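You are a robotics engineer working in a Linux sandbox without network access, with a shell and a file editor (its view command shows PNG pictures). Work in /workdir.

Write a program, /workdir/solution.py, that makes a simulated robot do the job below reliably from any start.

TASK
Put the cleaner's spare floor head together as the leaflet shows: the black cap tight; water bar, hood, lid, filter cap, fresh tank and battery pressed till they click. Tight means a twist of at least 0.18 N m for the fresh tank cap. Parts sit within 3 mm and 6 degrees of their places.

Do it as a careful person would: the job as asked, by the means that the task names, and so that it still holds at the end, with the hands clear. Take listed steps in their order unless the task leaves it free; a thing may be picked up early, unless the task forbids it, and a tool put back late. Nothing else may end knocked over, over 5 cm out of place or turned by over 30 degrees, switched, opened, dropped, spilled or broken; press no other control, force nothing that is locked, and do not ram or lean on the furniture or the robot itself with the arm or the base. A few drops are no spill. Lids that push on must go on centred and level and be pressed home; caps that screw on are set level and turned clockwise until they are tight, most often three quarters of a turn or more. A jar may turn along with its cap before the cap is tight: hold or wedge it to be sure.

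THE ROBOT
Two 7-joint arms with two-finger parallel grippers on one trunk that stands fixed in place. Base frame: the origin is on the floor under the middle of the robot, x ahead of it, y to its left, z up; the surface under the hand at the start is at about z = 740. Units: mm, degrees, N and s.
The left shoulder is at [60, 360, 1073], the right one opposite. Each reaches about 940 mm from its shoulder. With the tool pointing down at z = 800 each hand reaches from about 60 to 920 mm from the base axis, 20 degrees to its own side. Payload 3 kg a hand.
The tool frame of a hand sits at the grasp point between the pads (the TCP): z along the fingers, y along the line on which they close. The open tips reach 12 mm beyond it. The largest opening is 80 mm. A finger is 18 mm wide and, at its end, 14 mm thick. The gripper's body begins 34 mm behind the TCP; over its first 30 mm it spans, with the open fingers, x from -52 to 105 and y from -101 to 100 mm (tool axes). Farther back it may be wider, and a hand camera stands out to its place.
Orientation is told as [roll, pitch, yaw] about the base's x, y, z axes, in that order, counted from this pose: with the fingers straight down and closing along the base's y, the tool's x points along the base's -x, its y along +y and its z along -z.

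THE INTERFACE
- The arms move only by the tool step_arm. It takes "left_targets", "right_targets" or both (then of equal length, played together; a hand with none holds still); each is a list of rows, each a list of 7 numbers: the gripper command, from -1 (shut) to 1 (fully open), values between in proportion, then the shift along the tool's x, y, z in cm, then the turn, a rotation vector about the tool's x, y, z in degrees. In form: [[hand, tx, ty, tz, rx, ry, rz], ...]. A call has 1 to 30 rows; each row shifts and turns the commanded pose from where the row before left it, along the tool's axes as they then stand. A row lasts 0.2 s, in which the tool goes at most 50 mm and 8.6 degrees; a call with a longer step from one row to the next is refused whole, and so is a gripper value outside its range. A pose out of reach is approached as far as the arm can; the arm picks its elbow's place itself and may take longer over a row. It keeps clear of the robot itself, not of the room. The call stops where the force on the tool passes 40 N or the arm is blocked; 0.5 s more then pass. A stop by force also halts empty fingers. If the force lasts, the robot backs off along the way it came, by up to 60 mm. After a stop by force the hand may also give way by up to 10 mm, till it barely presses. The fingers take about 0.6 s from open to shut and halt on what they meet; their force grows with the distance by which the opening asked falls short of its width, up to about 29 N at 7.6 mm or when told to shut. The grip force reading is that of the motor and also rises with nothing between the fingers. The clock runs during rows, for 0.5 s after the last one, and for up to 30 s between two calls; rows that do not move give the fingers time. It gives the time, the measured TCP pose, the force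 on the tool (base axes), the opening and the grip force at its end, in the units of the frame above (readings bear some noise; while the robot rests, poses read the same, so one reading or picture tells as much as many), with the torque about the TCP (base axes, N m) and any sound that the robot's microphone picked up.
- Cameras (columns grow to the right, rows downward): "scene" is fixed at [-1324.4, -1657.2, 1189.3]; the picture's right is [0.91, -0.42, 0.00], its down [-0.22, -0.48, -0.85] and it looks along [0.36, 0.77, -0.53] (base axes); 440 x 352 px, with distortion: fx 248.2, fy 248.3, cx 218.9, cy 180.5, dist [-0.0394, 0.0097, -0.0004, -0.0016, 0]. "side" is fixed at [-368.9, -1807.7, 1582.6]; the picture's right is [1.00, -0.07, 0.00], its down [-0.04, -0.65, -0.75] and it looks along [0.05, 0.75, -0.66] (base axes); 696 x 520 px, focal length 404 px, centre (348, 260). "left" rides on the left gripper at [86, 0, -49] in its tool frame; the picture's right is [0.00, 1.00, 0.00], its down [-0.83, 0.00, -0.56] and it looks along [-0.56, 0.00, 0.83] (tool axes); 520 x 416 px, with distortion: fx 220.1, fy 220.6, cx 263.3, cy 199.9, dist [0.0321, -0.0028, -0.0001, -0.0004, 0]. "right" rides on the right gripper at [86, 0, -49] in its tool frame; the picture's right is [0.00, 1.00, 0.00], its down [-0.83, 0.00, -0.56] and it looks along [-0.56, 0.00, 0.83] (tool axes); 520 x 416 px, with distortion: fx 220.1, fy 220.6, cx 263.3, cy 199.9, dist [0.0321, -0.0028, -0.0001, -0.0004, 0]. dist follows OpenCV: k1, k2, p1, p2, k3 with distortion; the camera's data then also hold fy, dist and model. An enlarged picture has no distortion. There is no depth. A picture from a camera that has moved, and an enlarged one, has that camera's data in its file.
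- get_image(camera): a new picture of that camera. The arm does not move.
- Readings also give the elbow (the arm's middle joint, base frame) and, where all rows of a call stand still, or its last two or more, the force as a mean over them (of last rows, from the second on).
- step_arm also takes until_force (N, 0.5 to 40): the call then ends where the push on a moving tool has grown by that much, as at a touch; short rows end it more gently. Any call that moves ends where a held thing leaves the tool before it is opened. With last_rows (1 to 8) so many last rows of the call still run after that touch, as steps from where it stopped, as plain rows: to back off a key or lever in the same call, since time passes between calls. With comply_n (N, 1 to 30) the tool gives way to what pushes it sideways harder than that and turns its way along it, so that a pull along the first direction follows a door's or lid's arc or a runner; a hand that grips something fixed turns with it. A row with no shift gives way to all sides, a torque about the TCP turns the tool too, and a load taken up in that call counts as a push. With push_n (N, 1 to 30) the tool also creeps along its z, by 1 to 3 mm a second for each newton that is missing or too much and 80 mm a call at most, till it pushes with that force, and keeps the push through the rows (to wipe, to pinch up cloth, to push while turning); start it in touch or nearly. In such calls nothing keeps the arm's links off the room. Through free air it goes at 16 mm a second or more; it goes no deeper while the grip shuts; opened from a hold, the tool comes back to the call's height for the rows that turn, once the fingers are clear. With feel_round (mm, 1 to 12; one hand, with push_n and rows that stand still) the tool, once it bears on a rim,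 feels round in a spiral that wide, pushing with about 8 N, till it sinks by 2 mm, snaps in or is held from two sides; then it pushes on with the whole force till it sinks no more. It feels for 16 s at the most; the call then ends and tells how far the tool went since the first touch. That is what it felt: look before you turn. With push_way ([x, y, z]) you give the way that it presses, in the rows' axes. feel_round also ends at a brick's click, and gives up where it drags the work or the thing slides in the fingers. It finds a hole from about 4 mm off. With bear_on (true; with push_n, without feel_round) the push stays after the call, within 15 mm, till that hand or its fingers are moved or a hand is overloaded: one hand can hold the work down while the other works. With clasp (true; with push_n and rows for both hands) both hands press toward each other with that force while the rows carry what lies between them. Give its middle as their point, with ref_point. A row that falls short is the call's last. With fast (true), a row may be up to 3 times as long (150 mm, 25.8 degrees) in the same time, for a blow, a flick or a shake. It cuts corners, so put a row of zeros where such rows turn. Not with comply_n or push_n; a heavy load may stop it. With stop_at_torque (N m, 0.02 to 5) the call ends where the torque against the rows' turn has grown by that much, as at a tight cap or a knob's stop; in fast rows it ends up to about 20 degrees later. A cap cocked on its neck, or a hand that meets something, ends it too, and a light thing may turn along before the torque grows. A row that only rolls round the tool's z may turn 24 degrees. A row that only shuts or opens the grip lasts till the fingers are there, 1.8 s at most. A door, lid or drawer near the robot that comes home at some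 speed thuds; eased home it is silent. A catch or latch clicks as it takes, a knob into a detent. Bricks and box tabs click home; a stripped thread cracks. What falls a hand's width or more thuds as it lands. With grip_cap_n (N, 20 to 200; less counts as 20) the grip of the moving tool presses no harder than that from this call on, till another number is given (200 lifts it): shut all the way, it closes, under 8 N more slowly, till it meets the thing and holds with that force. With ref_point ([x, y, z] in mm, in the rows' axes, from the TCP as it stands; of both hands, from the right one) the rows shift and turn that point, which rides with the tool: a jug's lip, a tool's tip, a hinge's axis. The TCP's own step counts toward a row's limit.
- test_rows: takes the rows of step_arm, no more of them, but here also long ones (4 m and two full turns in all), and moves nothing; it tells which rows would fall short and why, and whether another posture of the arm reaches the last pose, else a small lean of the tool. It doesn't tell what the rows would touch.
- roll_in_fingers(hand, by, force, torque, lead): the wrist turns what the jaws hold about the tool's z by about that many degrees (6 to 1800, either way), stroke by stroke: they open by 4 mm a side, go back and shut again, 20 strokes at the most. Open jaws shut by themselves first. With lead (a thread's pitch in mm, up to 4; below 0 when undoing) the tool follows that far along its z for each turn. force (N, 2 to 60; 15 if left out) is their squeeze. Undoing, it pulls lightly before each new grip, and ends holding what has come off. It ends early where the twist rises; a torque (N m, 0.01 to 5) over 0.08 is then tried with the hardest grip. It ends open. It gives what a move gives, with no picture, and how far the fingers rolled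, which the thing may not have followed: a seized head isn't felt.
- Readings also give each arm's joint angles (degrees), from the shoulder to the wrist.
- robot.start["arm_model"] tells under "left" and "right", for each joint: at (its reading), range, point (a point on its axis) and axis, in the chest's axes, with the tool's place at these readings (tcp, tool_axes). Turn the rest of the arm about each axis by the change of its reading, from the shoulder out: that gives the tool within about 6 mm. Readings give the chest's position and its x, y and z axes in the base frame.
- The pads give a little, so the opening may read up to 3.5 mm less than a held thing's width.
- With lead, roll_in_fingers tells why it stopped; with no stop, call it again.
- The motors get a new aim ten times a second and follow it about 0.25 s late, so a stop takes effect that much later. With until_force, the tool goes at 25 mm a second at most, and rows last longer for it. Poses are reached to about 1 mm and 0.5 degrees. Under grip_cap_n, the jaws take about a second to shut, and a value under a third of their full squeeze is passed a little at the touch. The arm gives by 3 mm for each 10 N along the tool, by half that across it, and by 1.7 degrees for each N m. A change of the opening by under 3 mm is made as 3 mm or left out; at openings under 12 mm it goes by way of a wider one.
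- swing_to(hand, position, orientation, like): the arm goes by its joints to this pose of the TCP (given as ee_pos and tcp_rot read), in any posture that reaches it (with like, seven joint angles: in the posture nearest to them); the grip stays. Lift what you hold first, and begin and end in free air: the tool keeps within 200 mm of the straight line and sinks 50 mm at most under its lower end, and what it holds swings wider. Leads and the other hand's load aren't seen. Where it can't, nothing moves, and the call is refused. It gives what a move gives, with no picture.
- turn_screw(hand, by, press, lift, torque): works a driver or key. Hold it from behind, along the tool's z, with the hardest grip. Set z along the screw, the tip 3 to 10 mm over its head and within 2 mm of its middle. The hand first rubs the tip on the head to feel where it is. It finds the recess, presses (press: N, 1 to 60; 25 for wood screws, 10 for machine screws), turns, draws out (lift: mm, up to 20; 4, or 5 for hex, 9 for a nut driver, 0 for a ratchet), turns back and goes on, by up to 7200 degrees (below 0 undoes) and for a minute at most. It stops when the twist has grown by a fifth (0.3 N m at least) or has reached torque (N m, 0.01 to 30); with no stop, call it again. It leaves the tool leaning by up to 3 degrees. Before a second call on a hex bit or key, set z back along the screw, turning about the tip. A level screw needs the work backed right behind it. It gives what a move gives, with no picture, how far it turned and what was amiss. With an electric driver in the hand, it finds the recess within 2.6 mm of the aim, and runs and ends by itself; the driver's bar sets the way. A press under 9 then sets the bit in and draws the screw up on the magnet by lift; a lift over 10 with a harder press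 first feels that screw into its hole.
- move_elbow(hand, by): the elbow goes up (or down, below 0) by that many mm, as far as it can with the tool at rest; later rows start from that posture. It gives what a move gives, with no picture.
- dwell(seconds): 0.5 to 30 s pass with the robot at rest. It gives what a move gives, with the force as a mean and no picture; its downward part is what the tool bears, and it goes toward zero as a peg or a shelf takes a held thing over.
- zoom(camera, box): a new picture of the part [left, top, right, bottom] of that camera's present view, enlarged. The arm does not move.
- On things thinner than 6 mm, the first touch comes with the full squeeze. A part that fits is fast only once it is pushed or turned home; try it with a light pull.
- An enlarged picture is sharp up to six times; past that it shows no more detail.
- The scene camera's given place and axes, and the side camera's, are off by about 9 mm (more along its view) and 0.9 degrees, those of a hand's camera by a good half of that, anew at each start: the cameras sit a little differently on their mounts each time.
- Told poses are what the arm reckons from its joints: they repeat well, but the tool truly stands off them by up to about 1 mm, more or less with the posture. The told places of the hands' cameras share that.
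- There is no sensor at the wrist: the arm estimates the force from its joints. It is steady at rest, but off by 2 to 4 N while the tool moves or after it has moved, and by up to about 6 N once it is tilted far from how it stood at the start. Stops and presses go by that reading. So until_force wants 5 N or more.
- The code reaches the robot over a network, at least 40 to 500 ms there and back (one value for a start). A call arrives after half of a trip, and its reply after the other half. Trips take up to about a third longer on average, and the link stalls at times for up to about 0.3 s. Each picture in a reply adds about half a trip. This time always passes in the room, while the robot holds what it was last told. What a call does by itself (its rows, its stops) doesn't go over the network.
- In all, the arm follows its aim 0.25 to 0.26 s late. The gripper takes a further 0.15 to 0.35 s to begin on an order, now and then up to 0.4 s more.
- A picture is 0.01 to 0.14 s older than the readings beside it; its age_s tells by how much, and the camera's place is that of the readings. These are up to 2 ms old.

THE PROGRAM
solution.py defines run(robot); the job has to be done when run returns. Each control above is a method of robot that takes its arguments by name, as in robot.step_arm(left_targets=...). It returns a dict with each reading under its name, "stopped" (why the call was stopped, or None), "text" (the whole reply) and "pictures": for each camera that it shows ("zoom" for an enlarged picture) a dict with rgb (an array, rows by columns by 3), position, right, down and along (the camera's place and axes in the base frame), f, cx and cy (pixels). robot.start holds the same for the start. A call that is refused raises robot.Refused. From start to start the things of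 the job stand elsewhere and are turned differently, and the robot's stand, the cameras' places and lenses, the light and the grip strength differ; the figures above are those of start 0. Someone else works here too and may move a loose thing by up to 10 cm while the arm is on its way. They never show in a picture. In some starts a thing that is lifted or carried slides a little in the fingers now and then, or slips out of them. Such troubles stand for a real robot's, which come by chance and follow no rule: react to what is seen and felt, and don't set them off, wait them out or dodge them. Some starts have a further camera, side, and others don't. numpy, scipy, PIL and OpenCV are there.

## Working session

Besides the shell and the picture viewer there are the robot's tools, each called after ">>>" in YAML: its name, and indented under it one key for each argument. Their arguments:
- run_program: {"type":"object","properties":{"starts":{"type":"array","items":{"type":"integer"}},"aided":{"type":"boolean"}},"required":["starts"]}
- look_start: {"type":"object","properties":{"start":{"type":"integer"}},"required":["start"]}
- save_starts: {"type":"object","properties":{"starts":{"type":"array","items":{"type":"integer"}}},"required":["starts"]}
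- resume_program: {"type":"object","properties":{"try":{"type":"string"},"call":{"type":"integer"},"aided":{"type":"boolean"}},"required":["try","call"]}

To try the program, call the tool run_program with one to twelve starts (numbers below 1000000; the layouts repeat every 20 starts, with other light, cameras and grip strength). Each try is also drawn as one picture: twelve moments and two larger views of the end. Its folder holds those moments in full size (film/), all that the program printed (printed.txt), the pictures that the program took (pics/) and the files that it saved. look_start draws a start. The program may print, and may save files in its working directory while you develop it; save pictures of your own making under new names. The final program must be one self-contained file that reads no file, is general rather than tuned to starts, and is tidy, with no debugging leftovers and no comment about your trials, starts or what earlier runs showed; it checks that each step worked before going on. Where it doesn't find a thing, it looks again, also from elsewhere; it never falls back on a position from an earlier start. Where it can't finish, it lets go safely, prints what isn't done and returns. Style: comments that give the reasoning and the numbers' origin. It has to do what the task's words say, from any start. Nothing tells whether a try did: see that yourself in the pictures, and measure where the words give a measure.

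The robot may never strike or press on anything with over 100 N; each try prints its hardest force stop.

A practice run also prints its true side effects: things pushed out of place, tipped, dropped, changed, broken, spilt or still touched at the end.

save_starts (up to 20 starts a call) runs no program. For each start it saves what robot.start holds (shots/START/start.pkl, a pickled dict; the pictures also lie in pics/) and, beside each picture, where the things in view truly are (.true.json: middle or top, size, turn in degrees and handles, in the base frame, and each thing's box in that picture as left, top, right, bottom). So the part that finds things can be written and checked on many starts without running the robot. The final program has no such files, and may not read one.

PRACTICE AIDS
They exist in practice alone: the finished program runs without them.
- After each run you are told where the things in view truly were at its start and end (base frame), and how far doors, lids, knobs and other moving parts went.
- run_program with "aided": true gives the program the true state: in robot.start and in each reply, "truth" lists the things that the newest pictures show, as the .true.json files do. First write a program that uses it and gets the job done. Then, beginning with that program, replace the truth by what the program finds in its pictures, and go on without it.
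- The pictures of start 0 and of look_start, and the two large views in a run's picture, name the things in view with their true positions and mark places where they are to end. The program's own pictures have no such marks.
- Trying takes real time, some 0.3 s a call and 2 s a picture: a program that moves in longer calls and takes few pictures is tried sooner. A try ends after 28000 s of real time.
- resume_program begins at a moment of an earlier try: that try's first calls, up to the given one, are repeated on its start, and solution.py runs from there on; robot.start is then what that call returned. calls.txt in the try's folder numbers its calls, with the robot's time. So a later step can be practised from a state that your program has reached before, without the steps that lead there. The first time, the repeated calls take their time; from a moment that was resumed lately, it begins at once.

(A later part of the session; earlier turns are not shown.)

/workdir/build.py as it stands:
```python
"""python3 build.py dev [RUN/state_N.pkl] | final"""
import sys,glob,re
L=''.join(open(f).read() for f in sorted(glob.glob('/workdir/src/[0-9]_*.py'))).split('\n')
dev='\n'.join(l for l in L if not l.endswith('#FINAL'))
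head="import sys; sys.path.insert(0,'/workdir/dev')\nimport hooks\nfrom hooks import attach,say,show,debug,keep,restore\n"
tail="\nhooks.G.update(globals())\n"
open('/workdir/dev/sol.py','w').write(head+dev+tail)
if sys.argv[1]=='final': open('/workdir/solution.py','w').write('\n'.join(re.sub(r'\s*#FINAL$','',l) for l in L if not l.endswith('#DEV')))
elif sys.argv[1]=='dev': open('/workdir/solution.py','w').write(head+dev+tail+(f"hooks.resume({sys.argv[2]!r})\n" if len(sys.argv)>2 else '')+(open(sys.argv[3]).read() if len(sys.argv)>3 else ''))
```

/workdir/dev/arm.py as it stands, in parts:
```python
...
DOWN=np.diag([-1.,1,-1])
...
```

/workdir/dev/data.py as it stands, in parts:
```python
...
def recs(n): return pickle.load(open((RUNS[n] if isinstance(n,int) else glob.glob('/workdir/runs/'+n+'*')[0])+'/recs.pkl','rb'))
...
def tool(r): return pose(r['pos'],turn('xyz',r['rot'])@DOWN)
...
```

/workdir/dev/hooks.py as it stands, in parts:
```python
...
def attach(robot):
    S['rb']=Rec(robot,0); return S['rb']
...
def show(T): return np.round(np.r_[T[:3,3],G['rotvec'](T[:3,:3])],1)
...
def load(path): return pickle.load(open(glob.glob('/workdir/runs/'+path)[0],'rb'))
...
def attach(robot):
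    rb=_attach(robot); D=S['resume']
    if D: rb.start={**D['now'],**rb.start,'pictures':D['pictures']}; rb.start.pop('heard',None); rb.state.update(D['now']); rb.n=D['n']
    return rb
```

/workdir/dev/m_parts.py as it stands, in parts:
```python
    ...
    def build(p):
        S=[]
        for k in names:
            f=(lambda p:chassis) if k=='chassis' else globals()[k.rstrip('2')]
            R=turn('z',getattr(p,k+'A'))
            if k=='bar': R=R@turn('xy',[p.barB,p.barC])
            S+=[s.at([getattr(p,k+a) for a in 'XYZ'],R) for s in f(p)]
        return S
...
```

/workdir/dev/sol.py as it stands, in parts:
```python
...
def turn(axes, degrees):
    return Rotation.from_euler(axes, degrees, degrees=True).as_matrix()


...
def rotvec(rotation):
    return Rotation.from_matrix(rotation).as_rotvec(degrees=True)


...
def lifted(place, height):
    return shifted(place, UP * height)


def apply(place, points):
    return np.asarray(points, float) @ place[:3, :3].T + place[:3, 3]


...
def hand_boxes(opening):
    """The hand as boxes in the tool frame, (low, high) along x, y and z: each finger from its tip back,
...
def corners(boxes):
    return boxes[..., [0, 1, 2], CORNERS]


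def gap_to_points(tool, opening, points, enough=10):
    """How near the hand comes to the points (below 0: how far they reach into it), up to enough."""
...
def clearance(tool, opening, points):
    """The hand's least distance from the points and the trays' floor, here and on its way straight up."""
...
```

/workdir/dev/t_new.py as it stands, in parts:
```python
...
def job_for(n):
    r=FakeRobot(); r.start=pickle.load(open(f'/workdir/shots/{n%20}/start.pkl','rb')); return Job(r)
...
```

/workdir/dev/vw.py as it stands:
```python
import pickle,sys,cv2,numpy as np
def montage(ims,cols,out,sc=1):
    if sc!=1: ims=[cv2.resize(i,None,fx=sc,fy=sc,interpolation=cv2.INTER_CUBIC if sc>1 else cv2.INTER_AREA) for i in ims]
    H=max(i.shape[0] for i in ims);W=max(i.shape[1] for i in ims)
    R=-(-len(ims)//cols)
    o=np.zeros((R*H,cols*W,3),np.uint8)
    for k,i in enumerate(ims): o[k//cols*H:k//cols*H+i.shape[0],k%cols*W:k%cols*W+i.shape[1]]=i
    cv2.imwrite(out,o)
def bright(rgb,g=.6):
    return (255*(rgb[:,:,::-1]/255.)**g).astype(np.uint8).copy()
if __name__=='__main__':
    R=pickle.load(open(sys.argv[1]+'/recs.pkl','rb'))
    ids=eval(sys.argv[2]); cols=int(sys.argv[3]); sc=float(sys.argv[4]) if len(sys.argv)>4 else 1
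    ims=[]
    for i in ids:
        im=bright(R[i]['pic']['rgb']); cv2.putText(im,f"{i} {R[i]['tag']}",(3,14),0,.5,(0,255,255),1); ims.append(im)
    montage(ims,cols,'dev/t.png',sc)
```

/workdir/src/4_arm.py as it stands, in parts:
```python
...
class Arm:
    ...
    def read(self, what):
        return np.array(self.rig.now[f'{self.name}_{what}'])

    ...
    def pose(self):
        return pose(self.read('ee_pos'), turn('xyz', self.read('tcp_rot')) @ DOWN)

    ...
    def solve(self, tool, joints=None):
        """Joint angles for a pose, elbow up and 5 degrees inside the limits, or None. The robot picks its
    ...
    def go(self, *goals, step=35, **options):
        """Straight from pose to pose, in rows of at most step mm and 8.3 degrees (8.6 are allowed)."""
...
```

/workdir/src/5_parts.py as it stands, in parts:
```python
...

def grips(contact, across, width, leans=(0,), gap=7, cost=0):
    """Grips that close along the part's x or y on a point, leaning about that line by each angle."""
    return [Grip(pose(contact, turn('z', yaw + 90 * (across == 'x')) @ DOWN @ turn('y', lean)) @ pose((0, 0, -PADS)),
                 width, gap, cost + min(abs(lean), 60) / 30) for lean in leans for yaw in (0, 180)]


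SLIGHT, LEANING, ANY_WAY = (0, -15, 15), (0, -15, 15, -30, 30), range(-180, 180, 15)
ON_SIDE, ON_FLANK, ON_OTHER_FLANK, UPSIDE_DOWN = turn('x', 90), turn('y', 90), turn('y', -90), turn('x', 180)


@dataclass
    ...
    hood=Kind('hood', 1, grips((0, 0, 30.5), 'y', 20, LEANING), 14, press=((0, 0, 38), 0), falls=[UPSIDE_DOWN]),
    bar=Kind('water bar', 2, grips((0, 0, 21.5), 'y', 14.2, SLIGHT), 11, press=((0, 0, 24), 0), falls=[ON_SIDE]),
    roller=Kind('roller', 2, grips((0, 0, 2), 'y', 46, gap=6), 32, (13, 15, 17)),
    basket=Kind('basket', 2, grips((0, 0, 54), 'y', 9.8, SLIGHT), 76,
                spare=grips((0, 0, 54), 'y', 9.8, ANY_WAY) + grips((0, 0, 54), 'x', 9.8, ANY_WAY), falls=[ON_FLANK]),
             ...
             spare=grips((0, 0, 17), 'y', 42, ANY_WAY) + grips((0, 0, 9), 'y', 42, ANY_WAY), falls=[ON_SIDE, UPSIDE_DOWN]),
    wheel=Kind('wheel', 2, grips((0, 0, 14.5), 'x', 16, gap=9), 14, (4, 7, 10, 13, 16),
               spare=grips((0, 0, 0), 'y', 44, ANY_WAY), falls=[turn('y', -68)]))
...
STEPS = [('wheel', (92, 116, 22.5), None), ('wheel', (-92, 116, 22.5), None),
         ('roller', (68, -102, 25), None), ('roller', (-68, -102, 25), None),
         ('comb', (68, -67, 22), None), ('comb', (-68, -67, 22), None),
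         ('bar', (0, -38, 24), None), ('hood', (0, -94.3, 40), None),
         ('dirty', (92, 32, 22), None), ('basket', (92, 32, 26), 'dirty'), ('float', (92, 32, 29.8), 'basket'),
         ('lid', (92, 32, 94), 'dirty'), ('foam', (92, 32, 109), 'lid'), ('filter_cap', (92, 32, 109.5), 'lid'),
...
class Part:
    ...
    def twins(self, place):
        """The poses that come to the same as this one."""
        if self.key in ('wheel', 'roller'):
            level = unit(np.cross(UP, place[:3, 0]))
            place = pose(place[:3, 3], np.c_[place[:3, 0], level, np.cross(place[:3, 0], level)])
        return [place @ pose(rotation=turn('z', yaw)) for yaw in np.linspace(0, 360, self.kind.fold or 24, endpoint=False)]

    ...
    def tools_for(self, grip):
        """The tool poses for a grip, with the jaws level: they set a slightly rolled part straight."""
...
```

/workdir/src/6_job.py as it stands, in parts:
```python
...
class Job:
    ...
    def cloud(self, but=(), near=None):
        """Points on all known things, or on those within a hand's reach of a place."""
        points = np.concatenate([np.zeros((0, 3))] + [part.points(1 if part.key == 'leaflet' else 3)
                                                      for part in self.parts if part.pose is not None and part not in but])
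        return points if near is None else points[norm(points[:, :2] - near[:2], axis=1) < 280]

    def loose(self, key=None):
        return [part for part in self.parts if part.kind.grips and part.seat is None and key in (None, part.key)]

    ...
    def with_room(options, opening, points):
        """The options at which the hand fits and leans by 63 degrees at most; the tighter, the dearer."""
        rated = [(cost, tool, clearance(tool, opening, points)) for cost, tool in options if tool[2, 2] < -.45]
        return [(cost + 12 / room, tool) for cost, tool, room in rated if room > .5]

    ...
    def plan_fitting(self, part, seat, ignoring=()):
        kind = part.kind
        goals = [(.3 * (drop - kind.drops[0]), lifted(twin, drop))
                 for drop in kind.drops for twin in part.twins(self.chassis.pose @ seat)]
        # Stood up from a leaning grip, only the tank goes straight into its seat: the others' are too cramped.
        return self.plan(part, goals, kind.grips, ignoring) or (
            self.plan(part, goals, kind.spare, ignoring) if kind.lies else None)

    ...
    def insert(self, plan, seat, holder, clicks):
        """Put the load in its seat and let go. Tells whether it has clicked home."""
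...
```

```bash
cd /workdir; cat dev/t_new.py dev/hooks.py dev/ov.py; ls shots runs
```

```text
import sys,time,pickle,glob; sys.path.insert(0,'/workdir/dev')
from sol import *
import hooks
SEG,DD=pickle.load(open('/workdir/dev/cal_finger.pkl','rb')); GT=pickle.load(open('/workdir/dev/gt.pkl','rb'))
class FakeRobot: pass
def job_for(n):
    r=FakeRobot(); r.start=pickle.load(open(f'/workdir/shots/{n%20}/start.pkl','rb')); return Job(r)
def views_of(n):
    V=[]
    for r in pickle.load(open(glob.glob(f'/workdir/runs/00[89]_start{n}')[0]+'/recs.pkl','rb')):
        if r['tag'][0]=='s':
            tool=pose(r['pos'],turn('xyz',r['rot'])@DOWN); v=View(r['pic'],tool@MOUNT@DD[n,r['hand']])
            for b in hand_boxes(80)[:9]+[-1,1]: v.blank(apply(tool,np.clip(corners(b),[-99,-75,-45],[99,75,99])))
            v.cast=v.colour_cast(); V.append(v)
    return V
if __name__=='__main__':
  OUT={}
  for n in eval(sys.argv[1]):
    J=job_for(n); V=views_of(n); J.survey=lambda offset=0:V; t=time.time(); hooks.S['rb']=None
    import io,contextlib
    with contextlib.redirect_stdout(io.StringIO()): J.begin()
    t1=time.time()-t; out=[]
    for p in J.parts:
        e=min([distance(G,p.pose) for g,G in GT[n] if g=={'filter_cap':'vent'}.get(p.key,p.key)]+[99])
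        if (4<e and p.key!='leaflet') or p.score<.16: out.append(f'{p.key} e{e:.0f} s{p.score:.2f}')
    OUT[n]=[p.pose for p in J.parts]; t=time.time()
    for key,place,inside in STEPS:
        seat=pose(place); P=[x for x in (J.plan_fitting(p,seat) for p in J.loose(key)) if x]
        if not P: out.append('NOPLAN '+key); p=J.loose(key)[0]
        else:
            pl=min(P,key=lambda x:x.cost); p=pl.part
            if pl.cost>11: out.append(f'{key}:{pl.arm.name[0]}{pl.cost:.0f}')
        p.seat=seat; p.pose=J.chassis.pose@seat
    print(n,f'{t1:.0f}s {time.time()-t:.0f}s',*out,sep=' | ',flush=True)
  pickle.dump(OUT,open(f'/workdir/dev/found_{n}.pkl','wb'))
"""practice hooks, put before the program in the practice build only"""
import sys,pickle,time,glob; sys.path.insert(0,'/workdir/dev')
import numpy as np,cv2
np.set_printoptions(suppress=True,precision=2,linewidth=220)
from rec import Rec
G={}; S=dict(rb=None,n=0,t0=time.time(),resume=None)
def attach(robot):
    S['rb']=Rec(robot,0); return S['rb']
def say(*a): print(*a,file=S['rb'].file if S['rb'] else sys.stdout,flush=True); (S['rb'] and str(a[0]).startswith(('TROUBLE','ALL DONE')) and print(*a))
def show(T): return np.round(np.r_[T[:3,3],G['rotvec'](T[:3,:3])],1)
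def draw(v,items,hiding=None):
    im=(255*(v.rgb[:,:,::-1]/255.)**.6).astype(np.uint8).copy(); cover=None if hiding is None else v.cover(hiding)
    for m,T in items:
        i=v.visible_edges(m,T,cover)
        for u in np.round(v.project(G['apply'](T,m.edge[i]))).astype(int): im[u[1],max(u[0]-1,0):u[0]+1]=(0,0,255)
    return im
def debug(tag,v,items,hiding=None):
    rb=S['rb']
    if not rb: return
    im=draw(v,items,hiding); cv2.putText(im,f"{S['n']} #{rb.n} {tag}",(3,14),0,.5,(255,255,255),1); cv2.imwrite(f"ov_{S['n']:03d}.jpg",im); S['n']+=1
    for r in rb.log:
        if r['pic']['rgb'] is v.rgb: r.setdefault('fits',[]).append((tag,v.pose,v.cast,[(next((k for k in G['MODELS'] if G['MODELS'][k] is m),'?'),T) for m,T in items]))
def keep(J,done):
    rb=S['rb']
    pickle.dump(dict(now={k:v for k,v in J.rig.now.items() if k!='pictures'},pictures={k:p for k,p in rb.start['pictures'].items() if k in('left','right')},parts=[{k:v for k,v in vars(p).items() if k not in('kind','model')} for p in J.parts],arms=[(a.mount,a.cast,a.opening,a.aim) for a in J.arms],n=rb.n,done=done,ground=J.ground,clicks=J.rig.clicks),open(f'state_{done}.pkl','wb'))
    print(f"[step {done} at call {rb.n}, {time.time()-S['t0']:.0f} s]",file=rb.file)
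def load(path): return pickle.load(open(glob.glob('/workdir/runs/'+path)[0],'rb'))
def put(J,D):
    for p,d in zip(J.parts,D['parts']): vars(p).update(d)
    for a,x in zip(J.arms,D['arms']): a.mount,a.cast,a.opening,a.aim=x
    J.ground=D['ground']; J.rig.clicks=D['clicks']
def resume(path):
    D=load(path); S['resume']=D
def restore(J):
    D=S['resume']
    if not D: return 0
    put(J,D); return D['done'] or -1
_attach=attach
def attach(robot):
    rb=_attach(robot); D=S['resume']
    if D: rb.start={**D['now'],**rb.start,'pictures':D['pictures']}; rb.start.pop('heard',None); rb.state.update(D['now']); rb.n=D['n']
    return rb
import sys,glob,cv2; sys.path.insert(0,'/workdir/dev')
from vw import montage
d=glob.glob('/workdir/runs/'+sys.argv[1]+'*')[0]; F=sorted(glob.glob(d+'/**/ov_*.jpg',recursive=True)); N=len(F)
montage([cv2.imread(F[i]) for i in eval(sys.argv[2])],int(sys.argv[3]) if len(sys.argv)>3 else 3,'/workdir/dev/t.png',float(sys.argv[4]) if len(sys.argv)>4 else 1)
runs:
002_start1
003_start0
004_start0
005_start18
006_start18
007_start18
008_start100
008_start101
008_start102
008_start103
008_start104
008_start105
008_start106
008_start107
008_start108
008_start109
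009_start111
009_start113
009_start115
009_start116
009_start117
009_start119
010_start18
011_start18
012_start18
013_start18
014_start18
015_start18
016_start18
017_start18
018_start200
018_start201
018_start202
018_start203
018_start204
018_start205
018_start206
018_start207
018_start208
018_start209

shots:
0
1
10
11
12
13
14
15
16
17
18
19
2
3
4
5
6
7
8
9
```

```bash
cd /workdir; cat > dev/t_plan.py <<'E'
import sys; sys.path.insert(0,'/workdir/dev')
from t_new import *
F={**pickle.load(open('/workdir/dev/found_107.pkl','rb')),**pickle.load(open('/workdir/dev/found_119.pkl','rb'))}
def setup(n):
    J=job_for(n)
    for p,T in zip(J.parts,F[n]): p.pose=T
    return J
def why(J,part,seat):
    kind=part.kind
    goals=[(drop,lifted(t,drop)) for drop in kind.drops for t in part.twins(J.chassis.pose@seat)]
    here,there=(J.cloud([part],x[:3,3]) for x in (part.pose,goals[0][1]))
    print('   part',part.key,hooks.show(part.pose),'seat',hooks.show(goals[0][1]))
    for grip in list(kind.grips)[::1 if kind.fold==1 else 2]:
        tools=part.tools_for(grip)
        print('    own',round(gap_to_points(grip.tool,grip.width+7,part.model.skin[::3]),1))
        for t in tools[:4]:
            o=grip.width+7
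            print('    pick z',round(t[2,2],2),'room',round(clearance(t,o,here),1),[round(gap_to_points(lifted(t,h),o,here),1) for h in (0,30,70)],'floor',round(apply(t,corners(hand_boxes(o)))[...,2].min()-744,1),[(a.solve(t) is not None,a.solve(lifted(t,90)) is not None) for a in J.arms])
        for d,g in goals:
            t=g@grip.tool
            print('    place',d,'room',round(clearance(t,grip.width+6,there),1),[(a.solve(t) is not None,a.solve(lifted(t,kind.mouth+40)) is not None) for a in J.arms])
if __name__=='__main__':
  for n in eval(sys.argv[1]):
    J=setup(n); out=[]; t=time.time()
    for key,place,inside in STEPS:
        seat=pose(place); P=[x for x in (J.plan_fitting(p,seat) for p in J.loose(key)) if x]
        if not P:
            out.append('NOPLAN '+key); p=J.loose(key)[0]
            if len(sys.argv)>2 and key in sys.argv[2]:
                for q in J.loose(key): why(J,q,seat)
        else:
            pl=min(P,key=lambda x:x.cost); p=pl.part
            if pl.cost>11: out.append(f'{key}:{pl.arm.name[0]}{pl.cost:.0f}')
        p.seat=seat; p.pose=J.chassis.pose@seat
    print(n,f'{time.time()-t:.0f}s',*out,sep=' | ',flush=True)
E
python3 build.py dev; timeout 500 python3 dev/t_plan.py "[100,102]" wheel,roller
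```

```text
   part wheel [749.4 372.  763.4   0.1   0.1 138.8] seat [654.2 182.8 766.9  -0.2  -0.2 -96.9]
    own 3.4
    pick z -1.0 room -13.2 [np.float64(-13.2), np.float64(-10.5), np.float64(1.3)] floor 27.9 [(True, True), (False, False)]
    pick z -1.0 room -13.2 [np.float64(-13.2), np.float64(-10.5), np.float64(1.3)] floor 27.9 [(True, True), (False, False)]
    place 4 room 3.0 [(True, True), (False, True)]
    place 4 room 3.0 [(True, True), (False, True)]
    place 7 room 6.0 [(True, True), (False, True)]
    place 7 room 6.0 [(True, True), (False, True)]
    place 10 room 9.0 [(True, True), (False, True)]
    place 10 room 9.0 [(True, True), (False, True)]
    place 13 room 10 [(True, True), (False, True)]
    place 13 room 10 [(True, True), (False, True)]
    place 16 room 10 [(True, True), (False, True)]
    place 16 room 10 [(True, True), (False, True)]
100 | 6s | NOPLAN wheel | NOPLAN fresh
   part wheel [699.1 467.7 763.1  -0.5   0.2 146.4] seat [347.1 225.9 766.2  -0.3   0.2  98.7]
    own 3.4
    pick z -1.0 room 10 [10, 10, 10] floor 27.6 [(True, True), (False, False)]
    pick z -1.0 room 10 [10, 10, 10] floor 27.6 [(True, True), (False, False)]
    place 4 room 3.0 [(True, False), (True, True)]
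    place 4 room 3.0 [(True, False), (True, True)]
    place 7 room 6.0 [(True, False), (True, True)]
    place 7 room 6.0 [(True, False), (True, True)]
    place 10 room 9.0 [(False, False), (True, True)]
    place 10 room 9.0 [(False, False), (True, True)]
    place 13 room 10 [(False, False), (True, True)]
    place 13 room 10 [(False, False), (True, True)]
    place 16 room 10 [(False, False), (True, True)]
    place 16 room 10 [(False, False), (True, True)]
   part wheel [755.2 426.7 763.5   0.8  -0.5 110.2] seat [347.1 225.9 766.2  -0.3   0.2  98.7]
    own 3.4
    pick z -1.0 room -10.7 [np.float64(-10.7), np.float64(-4.2), 10] floor 28.0 [(True, True), (False, False)]
    pick z -1.0 room -10.7 [np.float64(-10.7), np.float64(-4.2), 10] floor 28.0 [(True, True), (False, False)]
    place 4 room 3.0 [(True, False), (True, True)]
    place 4 room 3.0 [(True, False), (True, True)]
    place 7 room 6.0 [(True, False), (True, True)]
    place 7 room 6.0 [(True, False), (True, True)]
    place 10 room 9.0 [(False, False), (True, True)]
    place 10 room 9.0 [(False, False), (True, True)]
    place 13 room 10 [(False, False), (True, True)]
    place 13 room 10 [(False, False), (True, True)]
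    place 16 room 10 [(False, False), (True, True)]
    place 16 room 10 [(False, False), (True, True)]
   part wheel [755.2 426.7 763.5   0.8  -0.5 110.2] seat [375.   44.  767.3  -0.3   0.2  98.7]
    own 3.4
    pick z -1.0 room -10.7 [np.float64(-10.7), np.float64(-4.2), 10] floor 28.0 [(True, True), (False, False)]
    pick z -1.0 room -10.7 [np.float64(-10.7), np.float64(-4.2), 10] floor 28.0 [(True, True), (False, False)]
    place 4 room 3.0 [(True, True), (True, True)]
    place 4 room 3.0 [(True, True), (True, True)]
    place 7 room 6.0 [(True, True), (True, True)]
    place 7 room 6.0 [(True, True), (True, True)]
    place 10 room 9.0 [(True, True), (True, True)]
    place 10 room 9.0 [(True, True), (True, True)]
    place 13 room 10 [(True, True), (True, True)]
    place 13 room 10 [(True, True), (True, True)]
    place 16 room 10 [(True, True), (True, True)]
    place 16 room 10 [(True, True), (True, True)]
   part roller [378.2 408.9 767.   -0.2   0.   90.3] seat [586.8 100.8 777.8  -0.3   0.2  98.7]
    own 3.6
    pick z -1.0 room 10 [10, 10, 10] floor 19.0 [(True, False), (False, False)]
    pick z -1.0 room 10 [10, 10, 10] floor 19.0 [(True, False), (False, False)]
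    place 13 room 1.9 [(False, False), (True, True)]
    place 13 room 1.9 [(True, True), (False, False)]
    place 15 room 3.9 [(False, False), (True, True)]
    place 15 room 3.9 [(True, True), (False, False)]
    place 17 room 5.9 [(False, False), (True, True)]
    place 17 room 5.9 [(True, True), (False, False)]
102 | 6s | NOPLAN wheel | NOPLAN wheel | NOPLAN roller
```

```bash
cd /workdir; cat > dev/t3.py <<'E'
import sys; sys.path.insert(0,'/workdir/dev')
from t_plan import *
J=setup(102); a=J.arms[0]
print(a.limits.T, a.home); print(a.pivots, a.axes, a.home_tool)
for z in (770,800,830,860,900,950,1000,1050,1100):
    ok=[r for r in range(150,900,5) if a.solve(pose((60+r,360,z),DOWN)) is not None]
    ok2=[r for r in range(150,900,5) if a.solve(pose((60+r,360,z),turn('y',15)@DOWN)) is not None]
    ok3=[r for r in range(150,900,5) if a.solve(pose((60+r,360,z),turn('y',-15)@DOWN)) is not None]
    print(z,ok[0],ok[-1],'|',ok2[0],ok2[-1],'|',ok3[0],ok3[-1],a.solve(pose((60+ok[0],360,z),DOWN)),a.solve(pose((60+ok[-1],360,z),DOWN)))
E
timeout 300 python3 dev/t3.py; grep -n "def ik" -A32 dev/arm.py | head -80
```

```text
[[-164.  -99. -164.    6. -164.  -33. -209.]
 [ 164.   99.  164.  174.  164.  179.  119.]] [  6.32  -8.32   6.34 128.17   1.07  60.1   12.08]
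[[  59.86  360.12 1073.1 ]
 [  59.86  360.12 1073.1 ]
 [  14.45  365.11 1385.8 ]
 [  94.06  347.14 1397.6 ]
 [ 459.59  267.68 1277.7 ]
 [ 459.59  267.68 1277.7 ]
 [ 545.6   249.32 1170.8 ]] [[ 0.    0.   -1.  ]
 [ 0.11  0.99  0.  ]
 [ 0.14 -0.02 -0.99]
 [ 0.22  0.98  0.02]
 [-0.85  0.18  0.5 ]
 [ 0.21  0.98 -0.  ]
 [-0.    0.    1.  ]] [[  -1.     -0.      0.    545.6 ]
 [  -0.      1.     -0.    249.32]
 [  -0.     -0.     -1.   1070.8 ]
 [   0.      0.      0.      1.  ]]
770 220 800 | 260 745 | 345 845 [ 22.07  13.42  -0.07 166.69 110.46   0.07 -88.49] [-1.93 79.4   5.63 33.63 -6.   67.03  1.43]
800 320 805 | 270 745 | 360 850 [ -6.53   5.17   5.43 168.91  -3.68   5.97   2.5 ] [-1.63 79.81  5.67 28.46 -5.87 71.71  1.18]
830 330 805 | 275 750 | 370 855 [ -6.2   -1.73   6.53 168.33   1.13  13.39  -0.8 ] [-2.   74.08  5.76 34.59 -5.84 71.43  1.42]
860 330 805 | 275 750 | 380 855 [ -5.49  -9.22   6.37 168.78   2.94  20.41  -1.98] [-2.15 70.44  5.84 36.89 -5.75 72.76  1.49]
900 330 805 | 270 745 | 380 855 [ -5.13 -18.3    6.2  168.36   3.9   29.9   -2.65] [-2.1  67.96  5.91 35.57 -5.63 76.53  1.4 ]
950 315 800 | 255 740 | 375 855 [ -4.98 -31.01   6.01 168.77   4.6   42.21  -3.26] [-2.21 63.26  6.   36.82 -5.44 80.01  1.41]
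1000 290 795 | 220 735 | 360 850 [ -5.15 -44.27   5.82 168.71   4.93  55.51  -3.79] [-1.9  62.42  6.04 31.02 -5.35 86.57  1.19]
1050 245 780 | 170 720 | 325 840 [ -5.62 -60.38   5.44 168.81   4.99  71.52  -4.54] [-2.46 53.92  6.19 38.99 -5.   87.14  1.41]
1100 150 765 | 150 705 | 270 825 [ -7.29 -86.07   4.32 168.79   4.36  97.24  -6.47] [-2.52 49.89  6.24 38.71 -4.77 91.44  1.36]
```

```bash
cd /workdir; cat dev/vw.py dev/rec.py | head -120
```

```text
import pickle,sys,cv2,numpy as np
def montage(ims,cols,out,sc=1):
    if sc!=1: ims=[cv2.resize(i,None,fx=sc,fy=sc,interpolation=cv2.INTER_CUBIC if sc>1 else cv2.INTER_AREA) for i in ims]
    H=max(i.shape[0] for i in ims);W=max(i.shape[1] for i in ims)
    R=-(-len(ims)//cols)
    o=np.zeros((R*H,cols*W,3),np.uint8)
    for k,i in enumerate(ims): o[k//cols*H:k//cols*H+i.shape[0],k%cols*W:k%cols*W+i.shape[1]]=i
    cv2.imwrite(out,o)
def bright(rgb,g=.6):
    return (255*(rgb[:,:,::-1]/255.)**g).astype(np.uint8).copy()
if __name__=='__main__':
    R=pickle.load(open(sys.argv[1]+'/recs.pkl','rb'))
    ids=eval(sys.argv[2]); cols=int(sys.argv[3]); sc=float(sys.argv[4]) if len(sys.argv)>4 else 1
    ims=[]
    for i in ids:
        im=bright(R[i]['pic']['rgb']); cv2.putText(im,f"{i} {R[i]['tag']}",(3,14),0,.5,(0,255,255),1); ims.append(im)
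    montage(ims,cols,'dev/t.png',sc)
"""recording wrapper round the robot, for practice only"""
import pickle,time,sys
class Rec:
    def __init__(s,robot,verbose=True):
        s._r=robot; s.start=robot.start; s.Refused=robot.Refused; s.log=[]; s.tag=''; s.state={k:v for k,v in robot.start.items() if k not in('pictures','text')}; s.verbose=verbose; s.n=0; s.calls=0; s.limit=1100; s.t0=time.time(); s.file=open('moves.txt','w')
    def __getattr__(s,name):
        f=getattr(s._r,name)
        def call(**a):
            s.calls+=1
            if s.calls>s.limit or time.time()-s.t0>2700: raise SystemExit('practice cap')
            r=f(**a); s.n+=1
            s.state.update({k:v for k,v in r.items() if k not in('pictures','text')})
            if name in('get_image','zoom'):
                h=a['camera']; st=s.state
                s.log.append(dict(hand=h,tag=s.tag,pic=r['pictures']['zoom' if name=='zoom' else h],zoom=name=='zoom',box=a.get('box'),call=s.n,truth=r.get('truth'),
                   **({k:st[h+'_'+v] for k,v in dict(pos='ee_pos',rot='tcp_rot',w='grip_width',q='joint angles').items()} if h in('left','right') else {}),
                   both={g:(st[g+'_ee_pos'],st[g+'_tcp_rot']) for g in('left','right')}))
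            elif name!='test_rows':
                h=a.get('hand') or ('left' if 'left_targets' in a else 'right')
                extra=[l for l in r['text'].split('\n') if not l.startswith(('stopped','time_s','left_','right_','chest','left joints','right joints')) and l.strip()]
                opt={k:v for k,v in a.items() if 'targets' not in k and k!='hand'}
                s.out(bool(opt or extra or r['stopped']),f"   #{s.n} {r['time_s']:.0f}s {name[:4]} {h[0]} {r[h+'_ee_pos']} {r[h+'_tcp_rot']} F{r[h+'_force']} T{r[h+'_torque']} w{r[h+'_grip_width']} g{r[h+'_finger_force']}",opt or '',('STOP '+str(r['stopped'])[:90]) if r['stopped'] else '',*extra, ('q'+str([round(x) for x in r[h+'_joint angles']])) if s.verbose==3 else '')
            return r
        return call
    def out(s,loud,*a):
        print(*a,file=s.file,flush=True)
        if loud and s.verbose>1: print(*a)
    def save(s): pickle.dump(s.log,open('recs.pkl','wb'))
```

```bash
cd /workdir; cat > dev/x_reach.py <<'E'

def run(robot):
    robot=attach(robot); job=Job(robot); arm=job.arms[0]
    def test(T):
        rel=inv(arm.pose)@T
        r=robot.test_rows(left_targets=[[1,*(rel[:3,3]/10),*rotvec(rel[:3,:3])]])
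        return r['text']
    print(test(pose((60+280,360,830),DOWN)))
    print(test(pose((60+400,360,830),DOWN)))
    for z in (780,830,860,900):
        for az in (0,-30):
            for r in (260,300,315,830,860):
                t=test(pose((60+r*np.cos(np.radians(az)),360+r*np.sin(np.radians(az)),z),DOWN))
                print(z,az,r,t[:150].replace('\n',' '))
    print(arm.go(pose((400,500,950),DOWN)))
    print(arm.go(pose((300,360,900),DOWN),pose((400,200,900),DOWN)),arm.pose[:3,3],arm.read('joint angles'))
    print(arm.go(pose((300,360,900),DOWN)),arm.pose,arm.read('joint angles'))
    print(arm.go(pose((500,360,1000),DOWN)),arm.pose[:3,3],arm.read('joint angles'))
    print(arm.go(pose((600,700,1000),DOWN)),arm.pose[:3,3],arm.read('joint angles'))
    print(arm.go(pose((700,900,1000),DOWN)),arm.pose,arm.read('joint angles'))
E
python3 - <<'E'
import re
s=open('/workdir/build.py').read()
s=s.replace("if len(sys.argv)>2 else '')+","if len(sys.argv)>2 and sys.argv[2]!='-' else '')+")
open('/workdir/build.py','w').write(s)
E
python3 build.py dev - dev/x_reach.py
```

```text
(no output)
```

>>> run_program:
  starts: [18]
  aided: true

```text
start 18: the program ran to its end; ended at 18 s after 48 calls; force stops 0; side effects: none; picture: runs/019_start18/film.png
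truly, at the start (base frame, mm): floor head chassis middle [533.0, 88.0, 778.0], turned -90.0 degrees; rear wheel middle [681.0, 418.0, 766.0], turned -91.0 degrees; short roller middle [438.0, 355.0, 767.0], turned -91.0 degrees; lint comb middle [576.0, 352.0, 758.0], turned -91.0 degrees; rear wheel middle [680.0, 364.0, 766.0], turned -91.0 degrees; short roller middle [515.0, 354.0, 767.0], turned -91.0 degrees; lint comb middle [618.0, 351.0, 758.0], turned -91.0 degrees; small dirty-water tank middle [653.0, -124.0, 783.0], turned -84.0 degrees; dirt basket middle [674.0, -301.0, 777.0], turned -84.0 degrees; red float middle [480.0, -201.0, 756.0], turned -84.0 degrees; foam filter middle [473.0, -135.0, 755.0], turned -84.0 degrees; inlet sieve middle [477.0, -266.0, 755.0], turned -84.0 degrees; water bar middle [401.0, -222.0, 755.0], turned -71.0 degrees; roller hood middle [562.0, 494.0, 763.0], turned -1.0 degrees; dirty tank lid middle [547.0, -314.0, 757.0], turned -84.0 degrees; filter cap middle [545.0, -130.0, 757.0], turned -84.0 degrees
truly, at the end (base frame, mm): floor head chassis middle [533.0, 88.0, 778.0], turned -90.0 degrees; rear wheel middle [681.0, 418.0, 766.0], turned -91.0 degrees; short roller middle [438.0, 355.0, 767.0], turned -91.0 degrees; lint comb middle [576.0, 352.0, 758.0], turned -91.0 degrees; rear wheel middle [680.0, 364.0, 766.0], turned -91.0 degrees; short roller middle [515.0, 354.0, 767.0], turned -91.0 degrees; lint comb middle [618.0, 351.0, 758.0], turned -91.0 degrees; small dirty-water tank middle [653.0, -124.0, 783.0], turned -84.0 degrees; dirt basket middle [674.0, -301.0, 777.0], turned -84.0 degrees; red float middle [480.0, -201.0, 756.0], turned -84.0 degrees; foam filter middle [473.0, -135.0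, 755.0], turned -84.0 degrees; inlet sieve middle [477.0, -266.0, 755.0], turned -84.0 degrees; water bar middle [401.0, -222.0, 755.0], turned -71.0 degrees; roller hood middle [562.0, 494.0, 763.0], turned -1.0 degrees; dirty tank lid middle [547.0, -314.0, 757.0], turned -84.0 degrees; filter cap middle [545.0, -130.0, 757.0], turned -84.0 degrees
t by 32.0 mm and 0.0 degrees; no clear posture reaches the last pose from here; it
830 -30 860 left hand would fall short: row 1 (row 1: the arm is stretched; short by 69.0 mm and 0.0 degrees; no clear posture reaches the last pose from here)
860 0 260 every row is in reach
860 0 300 every row is in reach
860 0 315 every row is in reach
860 0 830 left hand would fall short: row 1 (row 1: the arm is stretched; short by 30.0 mm and 0.0 degrees; no clear posture reaches the last pose from here; it
860 0 860 left hand would fall short: row 1 (row 1: the arm is stretched; short by 69.0 mm and 0.0 degrees; no clear posture reaches the last pose from here)
860 -30 260 every row is in reach
860 -30 300 every row is in reach
860 -30 315 every row is in reach
860 -30 830 left hand would fall short: row 1 (row 1: the arm is stretched; short by 30.0 mm and 0.0 degrees; no clear posture reaches the last pose from here; it
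860 -30 860 left hand would fall short: row 1 (row 1: the arm is stretched; short by 67.0 mm and 0.0 degrees; no clear posture reaches the last pose from here)
900 0 260 every row is in reach
900 0 300 every row is in reach
900 0 315 every row is in reach
900 0 830 left hand would fall short: row 1 (row 1: the arm is stretched; short by 31.0 mm and 0.0 degrees; no clear posture reaches the last pose from here; it
900 0 860 left hand would fall short: row 1 (row 1: the arm is stretched; short by 69.0 mm and 0.0 degrees; no clear posture reaches the last pose from here)
900 -30 260 every row is in reach
900 -30 300 every row is in reach
900 -30 315 every row is in reach
900 -30 830 left hand would fall short: row 1 (row 1: the arm is stretched; short by 30.0 mm and 0.0 degrees; no clear posture reaches the last pose from here; it
900 -30 860 left hand would fall short: row 1 (row 1: the arm is stretched; short by 67.0 mm and 0.0 degrees; no clear posture reaches the last pose from here)
None
None [313.7 374.7 906. ] [-60.5 -98.8  81.1 173.6  81.8  99.9 -54. ]
None [[ -1.    -0.    -0.01 312.7 ]
 [ -0.     1.    -0.   373.4 ]
 [  0.01  -0.    -1.   906.2 ]
 [  0.     0.     0.     1.  ]] [-60.1 -98.7  81.  173.7  81.7 100.  -53.6]
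None [ 499.7  359.5 1000.2] [-87.8 -74.   73.3 138.   67.   89.1 -48.3]
None [600.6 700.  999.9] [-150.7  -64.7   91.6   98.2   65.1   85.3  -67.6]
None [[  -1.    -0.     0.   629.8]
 [  -0.     1.    -0.   757.1]
 [  -0.    -0.    -1.  1000. ]
 [   0.     0.     0.     1. ]] [-163.8  -71.7   90.8   82.8   71.8   91.6  -66.6]
```

```bash
cd /workdir; python3 - <<'E'
import pickle,numpy as np
np.set_printoptions(suppress=True,precision=0,linewidth=200)
for run in ('013_start18','018_start204','018_start207'):
    R=pickle.load(open(f'runs/{run}/recs.pkl','rb'))
    for h in ('left','right'):
        print(run,h,' '.join(f"{r['q'][2]:.0f}/{r['q'][6]:.0f}" for r in R if r.get('hand')==h and 'q' in r))
E
head -30 runs/019_start18/printed.txt | cut -c1-250
```

```text
013_start18 left 9/24 9/24 9/24 9/24 6/20 -2/-7 -3/-8 -2/-6 4/34 4/34 -1/-1 2/17 2/18 14/-87 22/-35 11/46 -1/-91 10/-56 6/30 2/-90 9/-45 -3/40 2/-91 8/-58 0/27 -24/-24 0/-55 -6/35 -24/-115 -33/-63 20/-158 21/-122 7/-58 7/-59
013_start18 right 4/10 4/10 4/10 4/10 3/9 -6/-84 2/-43 20/-124 18/24 20/45 38/-40 33/-75 39/-40 38/-40 27/-1 38/-37 37/-37 37/-74 39/-36 42/-40 50/-99 35/-10 38/-12 33/-31 36/-11 37/-12 20/16 23/57 39/-28 37/-37 45/-82 48/-83
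018_start204 left -7/-93 -8/-94 -8/-95 -8/-22
018_start204 right 9/36 2/-82 4/-82 7/-36
018_start207 left 1/1 -3/-11 -6/-21 -9/31
018_start207 right 12/44 3/-74 17/-14 10/-74 9/34
every row is in reach
every row is in reach
780 0 260 every row is in reach
780 0 300 every row is in reach
780 0 315 every row is in reach
780 0 830 left hand would fall short: row 1 (row 1: the arm is stretched; short by 37.0 mm and 0.0 degrees; no clear posture reaches the last pose from here)
780 0 860 left hand would fall short: row 1 (row 1: the arm is stretched; short by 77.0 mm and 0.0 degrees; no clear posture reaches the last pose from here)
780 -30 260 every row is in reach
780 -30 300 every row is in reach
780 -30 315 every row is in reach
780 -30 830 left hand would fall short: row 1 (row 1: the arm is stretched; short by 37.0 mm and 0.0 degrees; no clear posture reaches the last pose from here)
780 -30 860 left hand would fall short: row 1 (row 1: the arm is stretched; short by 76.0 mm and 0.0 degrees; no clear posture reaches the last pose from here)
830 0 260 every row is in reach
830 0 300 every row is in reach
830 0 315 every row is in reach
830 0 830 left hand would fall short: row 1 (row 1: the arm is stretched; short by 32.0 mm and 0.0 degrees; no clear posture reaches the last pose from here; it
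830 0 860 left hand would fall short: row 1 (row 1: the arm is stretched; short by 71.0 mm and 0.0 degrees; no clear posture reaches the last pose from here)
830 -30 260 every row is in reach
830 -30 300 every row is in reach
830 -30 315 every row is in reach
830 -30 830 left hand would fall short: row 1 (row 1: the arm is stretched; short by 32.0 mm and 0.0 degrees; no clear posture reaches the last pose from here; it
830 -30 860 left hand would fall short: row 1 (row 1: the arm is stretched; short by 69.0 mm and 0.0 degrees; no clear posture reaches the last pose from here)
860 0 260 every row is in reach
860 0 300 every row is in reach
860 0 315 every row is in reach
860 0 830 left hand would fall short: row 1 (row 1: the arm is stretched; short by 30.0 mm and 0.0 degrees; no clear posture reaches the last pose from here; it
860 0 860 left hand would fall short: row 1 (row 1: the arm is stretched; short by 69.0 mm and 0.0 degrees; no clear posture reaches the last pose from here)
860 -30 260 every row is in reach
860 -30 300 every row is in reach
860 -30 315 every row is in reach
```

```bash
cd /workdir; python3 - <<'E'
def sub(f,a,b,n=1):
    s=open(f).read(); assert s.count(a)>=1,(f,a); open(f,'w').write(s.replace(a,b) if n==0 else s.replace(a,b,n))
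P='src/5_parts.py'; J='src/6_job.py'
sub(P,'''def grips(contact, across, width, leans=(0,), gap=7, cost=0):''','''SLIGHT, LEANING, ANY_WAY = (0, -15, 15), (0, -15, 15, -30, 30), range(-180, 180, 15)


def grips(contact, across, width, leans=SLIGHT, gap=7, cost=0):''')
sub(P,'''width, gap, cost + min(abs(lean), 60) / 30) for lean''','''width, gap, cost) for lean''')
sub(P,'''SLIGHT, LEANING, ANY_WAY = (0, -15, 15), (0, -15, 15, -30, 30), range(-180, 180, 15)
ON_SIDE''','''ON_SIDE''')
sub(P,", 14.2, SLIGHT)",", 14.2)"); sub(P,", 9.8, SLIGHT)",", 9.8)")
sub(P,"grips((0, 0, 14.5), 'x', 16, gap=9)","grips((0, 0, 14.5), 'x', 16, [0], gap=9)")
sub(P,'''        return [place @ pose(rotation=turn('z', yaw)) for yaw in np.linspace(0, 360, self.kind.fold or 24, endpoint=False)]''',
'''        return [place @ pose(rotation=turn('xz', [roll, yaw])) for roll in (LEANING if self.key == 'wheel' else [0])
                for yaw in np.linspace(0, 360, self.kind.fold or 24, endpoint=False)]''')
sub(J,'''"""The options at which the hand fits and leans by 63 degrees at most; the tighter, the dearer."""''','''"""The options at which the hand fits and leans by 63 degrees at most. Tightness and lean cost more."""''')
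sub(J,"return [(cost + 12 / room, tool) for","return [(cost + 12 / room + 20 * (1 + tool[2, 2]), tool) for")
E
python3 build.py dev; timeout 550 python3 dev/t_plan.py "[100,101,102,103,104,105,106,107]" > dev/o1.txt & timeout 550 python3 dev/t_plan.py "[108,109,111,113,115,116,117,119]" > dev/o2.txt; wait; cat dev/o1.txt dev/o2.txt
```

```text
100 | 39s | wheel:l21 | NOPLAN fresh
101 | 31s
102 | 22s
103 | 20s
104 | 23s | NOPLAN fresh
105 | 31s | NOPLAN roller
106 | 33s
107 | 25s
108 | 40s | NOPLAN comb
109 | 32s
111 | 24s | fresh:r15
113 | 27s | wheel:l25
115 | 25s | NOPLAN fresh
116 | 28s
117 | 29s | roller:r11 | NOPLAN fresh
119 | 26s | NOPLAN battery
```

```bash
cd /workdir; (timeout 550 python3 dev/t_plan.py "[105,108]" roller,comb | grep -v "place" > dev/o1.txt &  timeout 550 python3 dev/t_plan.py "[119]" battery > dev/o2.txt; wait); cat dev/o1.txt dev/o2.txt | sed 's/np.float64//g'; cat > dev/t3.py <<'E'
import sys; sys.path.insert(0,'/workdir/dev')
from t_plan import *
for n in (100,104,115,117,111):
    J=setup(n)
    for key,place,inside in STEPS[:14]:
        p=J.loose(key)[0]; p.seat=pose(place); p.pose=J.chassis.pose@p.seat
    part=J.loose('fresh')[0]; seat=pose(STEPS[14][1]); print(n,hooks.show(part.pose),part.pose[:3,:3].round(1).tolist(),hooks.show(J.chassis.pose))
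    here=J.cloud([part]); G=J.chassis.pose@seat
    for grip in part.kind.spare:
        T=[t for t in part.tools_for(grip) if t[2,2]<-.45]
        if T and (G@grip.tool)[2,2]<-.45:
            t=T[0]; g=G@grip.tool
            print('  w',grip.width,'tilt',round(np.degrees(np.arccos(-t[2,2]))),round(np.degrees(np.arccos(-g[2,2]))),'own',round(gap_to_points(grip.tool,grip.width+7,part.model.skin[::3]),1),'pick',round(clearance(t,grip.width+7,here),1),'place',round(clearance(g,grip.width+6,here),1),round(clearance(lifted(g,6),grip.width+6,here),1),[(a.solve(t) is not None,a.solve(g) is not None) for a in J.arms])
E
timeout 300 python3 dev/t3.py
```

```text
   part roller [507.  358.7 768.2   0.2  -0.2  90.1] seat [419.  177.1 778.6   0.    0.  -95.4]
    own 3.6
    pick z -1.0 room 0.1 [(0.1), 10, 10] floor 20.1 [(True, True), (False, False)]
    pick z -1.0 room 0.1 [(0.1), 10, 10] floor 20.1 [(True, True), (False, False)]
    own 3.6
    pick z -0.96 room 0.1 [(0.1), 10, 10] floor 18.1 [(False, False), (False, True)]
    pick z -0.97 room 0.1 [(0.1), 10, 10] floor 18.1 [(True, True), (False, False)]
    own 3.6
    pick z -0.97 room 0.1 [(0.1), 10, 10] floor 18.1 [(True, True), (False, False)]
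    pick z -0.96 room 0.1 [(0.1), 10, 10] floor 18.1 [(True, True), (False, False)]
105 | 32s | NOPLAN roller
   part comb [509.6 299.3 740.   -0.2  -0.4  90.4] seat [488.  -16.3 766.2  -0.1   0.1   5.5]
    own 3.5
    pick z -1.0 room -1.7 [(-1.7), 10, 10] floor 13.9 [(True, True), (True, True)]
    pick z -1.0 room -1.7 [(-1.7), 10, 10] floor 13.9 [(True, True), (False, False)]
    own 3.5
    pick z -0.97 room -1.7 [(-1.7), 10, 10] floor 11.9 [(False, False), (True, True)]
    pick z -0.97 room -1.9 [(-1.9), 10, 10] floor 11.9 [(True, True), (False, False)]
    own 3.5
    pick z -0.97 room -1.9 [(-1.9), 10, 10] floor 11.9 [(True, True), (False, False)]
    pick z -0.97 room -1.7 [(-1.7), 10, 10] floor 11.9 [(True, True), (False, False)]
   part comb [517.1 319.3 741.2   0.4  -0.8  79.6] seat [488.  -16.3 766.2  -0.1   0.1   5.5]
    own 3.5
    pick z -1.0 room -5.1 [(-5.1), 10, 10] floor 15.1 [(True, True), (False, False)]
    pick z -1.0 room -5.1 [(-5.1), 10, 10] floor 15.1 [(True, True), (False, False)]
    own 3.5
    pick z -0.96 room -4.8 [(-4.8), 10, 10] floor 13.0 [(False, False), (True, True)]
    pick z -0.97 room -5.1 [(-5.1), 10, 10] floor 13.2 [(True, True), (False, False)]
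    own 3.5
    pick z -0.97 room -5.1 [(-5.1), 10, 10] floor 13.2 [(True, True), (False, False)]
    pick z -0.96 room -4.8 [(-4.8), 10, 10] floor 13.0 [(True, True), (False, False)]
108 | 14s | NOPLAN comb
   part battery [ 601.5 -274.1  744.7   -1.5    1.2   94.7] seat [632.2  45.  779.2  -0.1  -0.5 -88.6]
    own 3.5
    pick z -1.0 room 10 [10, 10, 10] floor 39.4 [(False, False), (True, True)]
    pick z -1.0 room 10 [10, 10, 10] floor 39.4 [(False, False), (True, True)]
    place 17.5 room 2.5 [(True, True), (False, False)]
    place 17.5 room -1.0 [(False, False), (True, True)]
    own 3.5
    pick z -0.97 room 10 [10, 10, 10] floor 37.8 [(False, False), (True, True)]
    pick z -0.96 room 10 [10, 10, 10] floor 37.4 [(True, True), (False, False)]
    place 17.5 room -16.0 [(True, True), (False, False)]
    place 17.5 room -16.0 [(False, False), (True, True)]
    own 3.5
    pick z -0.96 room 10 [10, 10, 10] floor 37.4 [(False, False), (True, True)]
    pick z -0.97 room 10 [10, 10, 10] floor 37.8 [(False, False), (True, True)]
    place 17.5 room -0.1 [(True, True), (True, True)]
    place 17.5 room 0.4 [(True, True), (True, True)]
119 | 32s | NOPLAN battery
100 [ 665.9 -162.   770.2    9.1  -89.3    9.5] [[0.0, -0.2, -1.0], [0.0, 1.0, -0.2], [1.0, -0.0, 0.0]] [528.  105.4 740.4  -0.1  -0.4 -96.9]
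  w 33.6 tilt 30 60 own 1.4 pick -2.5 place -2.9 2.3 [(True, False), (True, True)]
  w 33.6 tilt 45 45 own 1.5 pick -11.5 place 6.6 6.7 [(True, False), (False, True)]
  w 33.6 tilt 60 30 own 2.4 pick -12.9 place 10 10 [(True, False), (False, True)]
  w 33.6 tilt 60 30 own 2.4 pick -46.7 place 10 10 [(False, True), (False, True)]
  w 33.6 tilt 45 45 own 1.5 pick -17.8 place 10 10 [(True, True), (False, True)]
  w 33.6 tilt 30 60 own 1.4 pick -6.4 place -2.9 2.3 [(True, True), (True, True)]
104 [ 714.  -182.1  767.1 -113.8  -24.  -114.3] [[-0.0, 0.4, 0.9], [-0.0, -0.9, 0.4], [1.0, -0.0, 0.0]] [461.   93.1 740.1  -0.2  -0.2 -92.7]
  w 33.6 tilt 30 60 own 1.4 pick -19.3 place -2.9 2.3 [(False, True), (False, True)]
  w 33.6 tilt 45 45 own 1.5 pick -27.5 place 6.6 6.7 [(False, False), (False, True)]
  w 33.6 tilt 60 30 own 2.4 pick -15.4 place 10 10 [(False, False), (False, True)]
  w 33.6 tilt 60 30 own 2.4 pick -50.0 place 10 10 [(False, True), (False, True)]
  w 33.6 tilt 45 45 own 1.5 pick -21.0 place 10 10 [(False, True), (False, True)]
  w 33.6 tilt 30 60 own 1.4 pick -19.3 place -2.9 2.3 [(False, True), (False, True)]
115 [ 696.9 -181.2  765.7 -120.   -13.2 -122.6] [[-0.0, 0.2, 1.0], [0.0, -1.0, 0.2], [1.0, 0.0, 0.0]] [480.1 165.7 739.7  -0.4  -0.4 -90.2]
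  w 33.6 tilt 29 59 own 1.4 pick -21.6 place -2.9 2.3 [(False, True), (False, True)]
  w 33.6 tilt 44 44 own 1.5 pick -4.6 place 6.6 6.7 [(False, False), (False, True)]
  w 33.6 tilt 59 29 own 2.4 pick -7.5 place 10 10 [(False, False), (False, True)]
  w 33.6 tilt 59 29 own 2.4 pick -49.1 place 10 10 [(False, True), (False, False)]
  w 33.6 tilt 44 44 own 1.5 pick -20.0 place 10 10 [(False, True), (False, True)]
  w 33.6 tilt 29 59 own 1.4 pick -21.6 place -2.9 2.3 [(False, True), (False, True)]
117 [ 576.7 -167.4  767.7  -16.4  -88.5  -15.9] [[0.0, 0.4, -0.9], [0.0, 0.9, 0.4], [1.0, -0.0, 0.0]] [440.2 148.  738.7  -0.    0.4 -95.8]
  w 33.6 tilt 30 60 own 1.4 pick -3.4 place -2.9 2.3 [(True, True), (True, True)]
  w 33.6 tilt 45 45 own 1.5 pick -8.2 place 6.6 6.7 [(True, False), (True, True)]
  w 33.6 tilt 60 30 own 2.4 pick -14.6 place 10 10 [(True, False), (True, True)]
  w 33.6 tilt 60 30 own 2.4 pick -49.1 place 10 10 [(False, True), (True, False)]
  w 33.6 tilt 45 45 own 1.5 pick -20.2 place 10 10 [(False, True), (True, True)]
  w 33.6 tilt 30 60 own 1.4 pick -3.4 place -2.9 2.3 [(True, True), (False, True)]
111 [ 590.9 -151.5  769.5   70.3  -68.1   70.5] [[0.0, -1.0, 0.0], [0.0, -0.0, -1.0], [1.0, 0.0, 0.0]] [447.1 158.4 739.6   0.3   0.1   3.6]
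  w 33.6 tilt 30 60 own 1.4 pick 10 place -2.9 2.3 [(False, True), (True, True)]
  w 33.6 tilt 45 45 own 1.5 pick 10 place 6.6 6.7 [(False, True), (True, True)]
  w 33.6 tilt 60 30 own 2.4 pick 6.9 place 10 10 [(False, True), (True, True)]
  w 33.6 tilt 60 30 own 2.4 pick -47.4 place 10 10 [(False, True), (True, True)]
  w 33.6 tilt 45 45 own 1.5 pick -18.5 place 10 10 [(False, True), (True, True)]
  w 33.6 tilt 30 60 own 1.4 pick 10 place -2.9 2.3 [(False, True), (True, True)]
```

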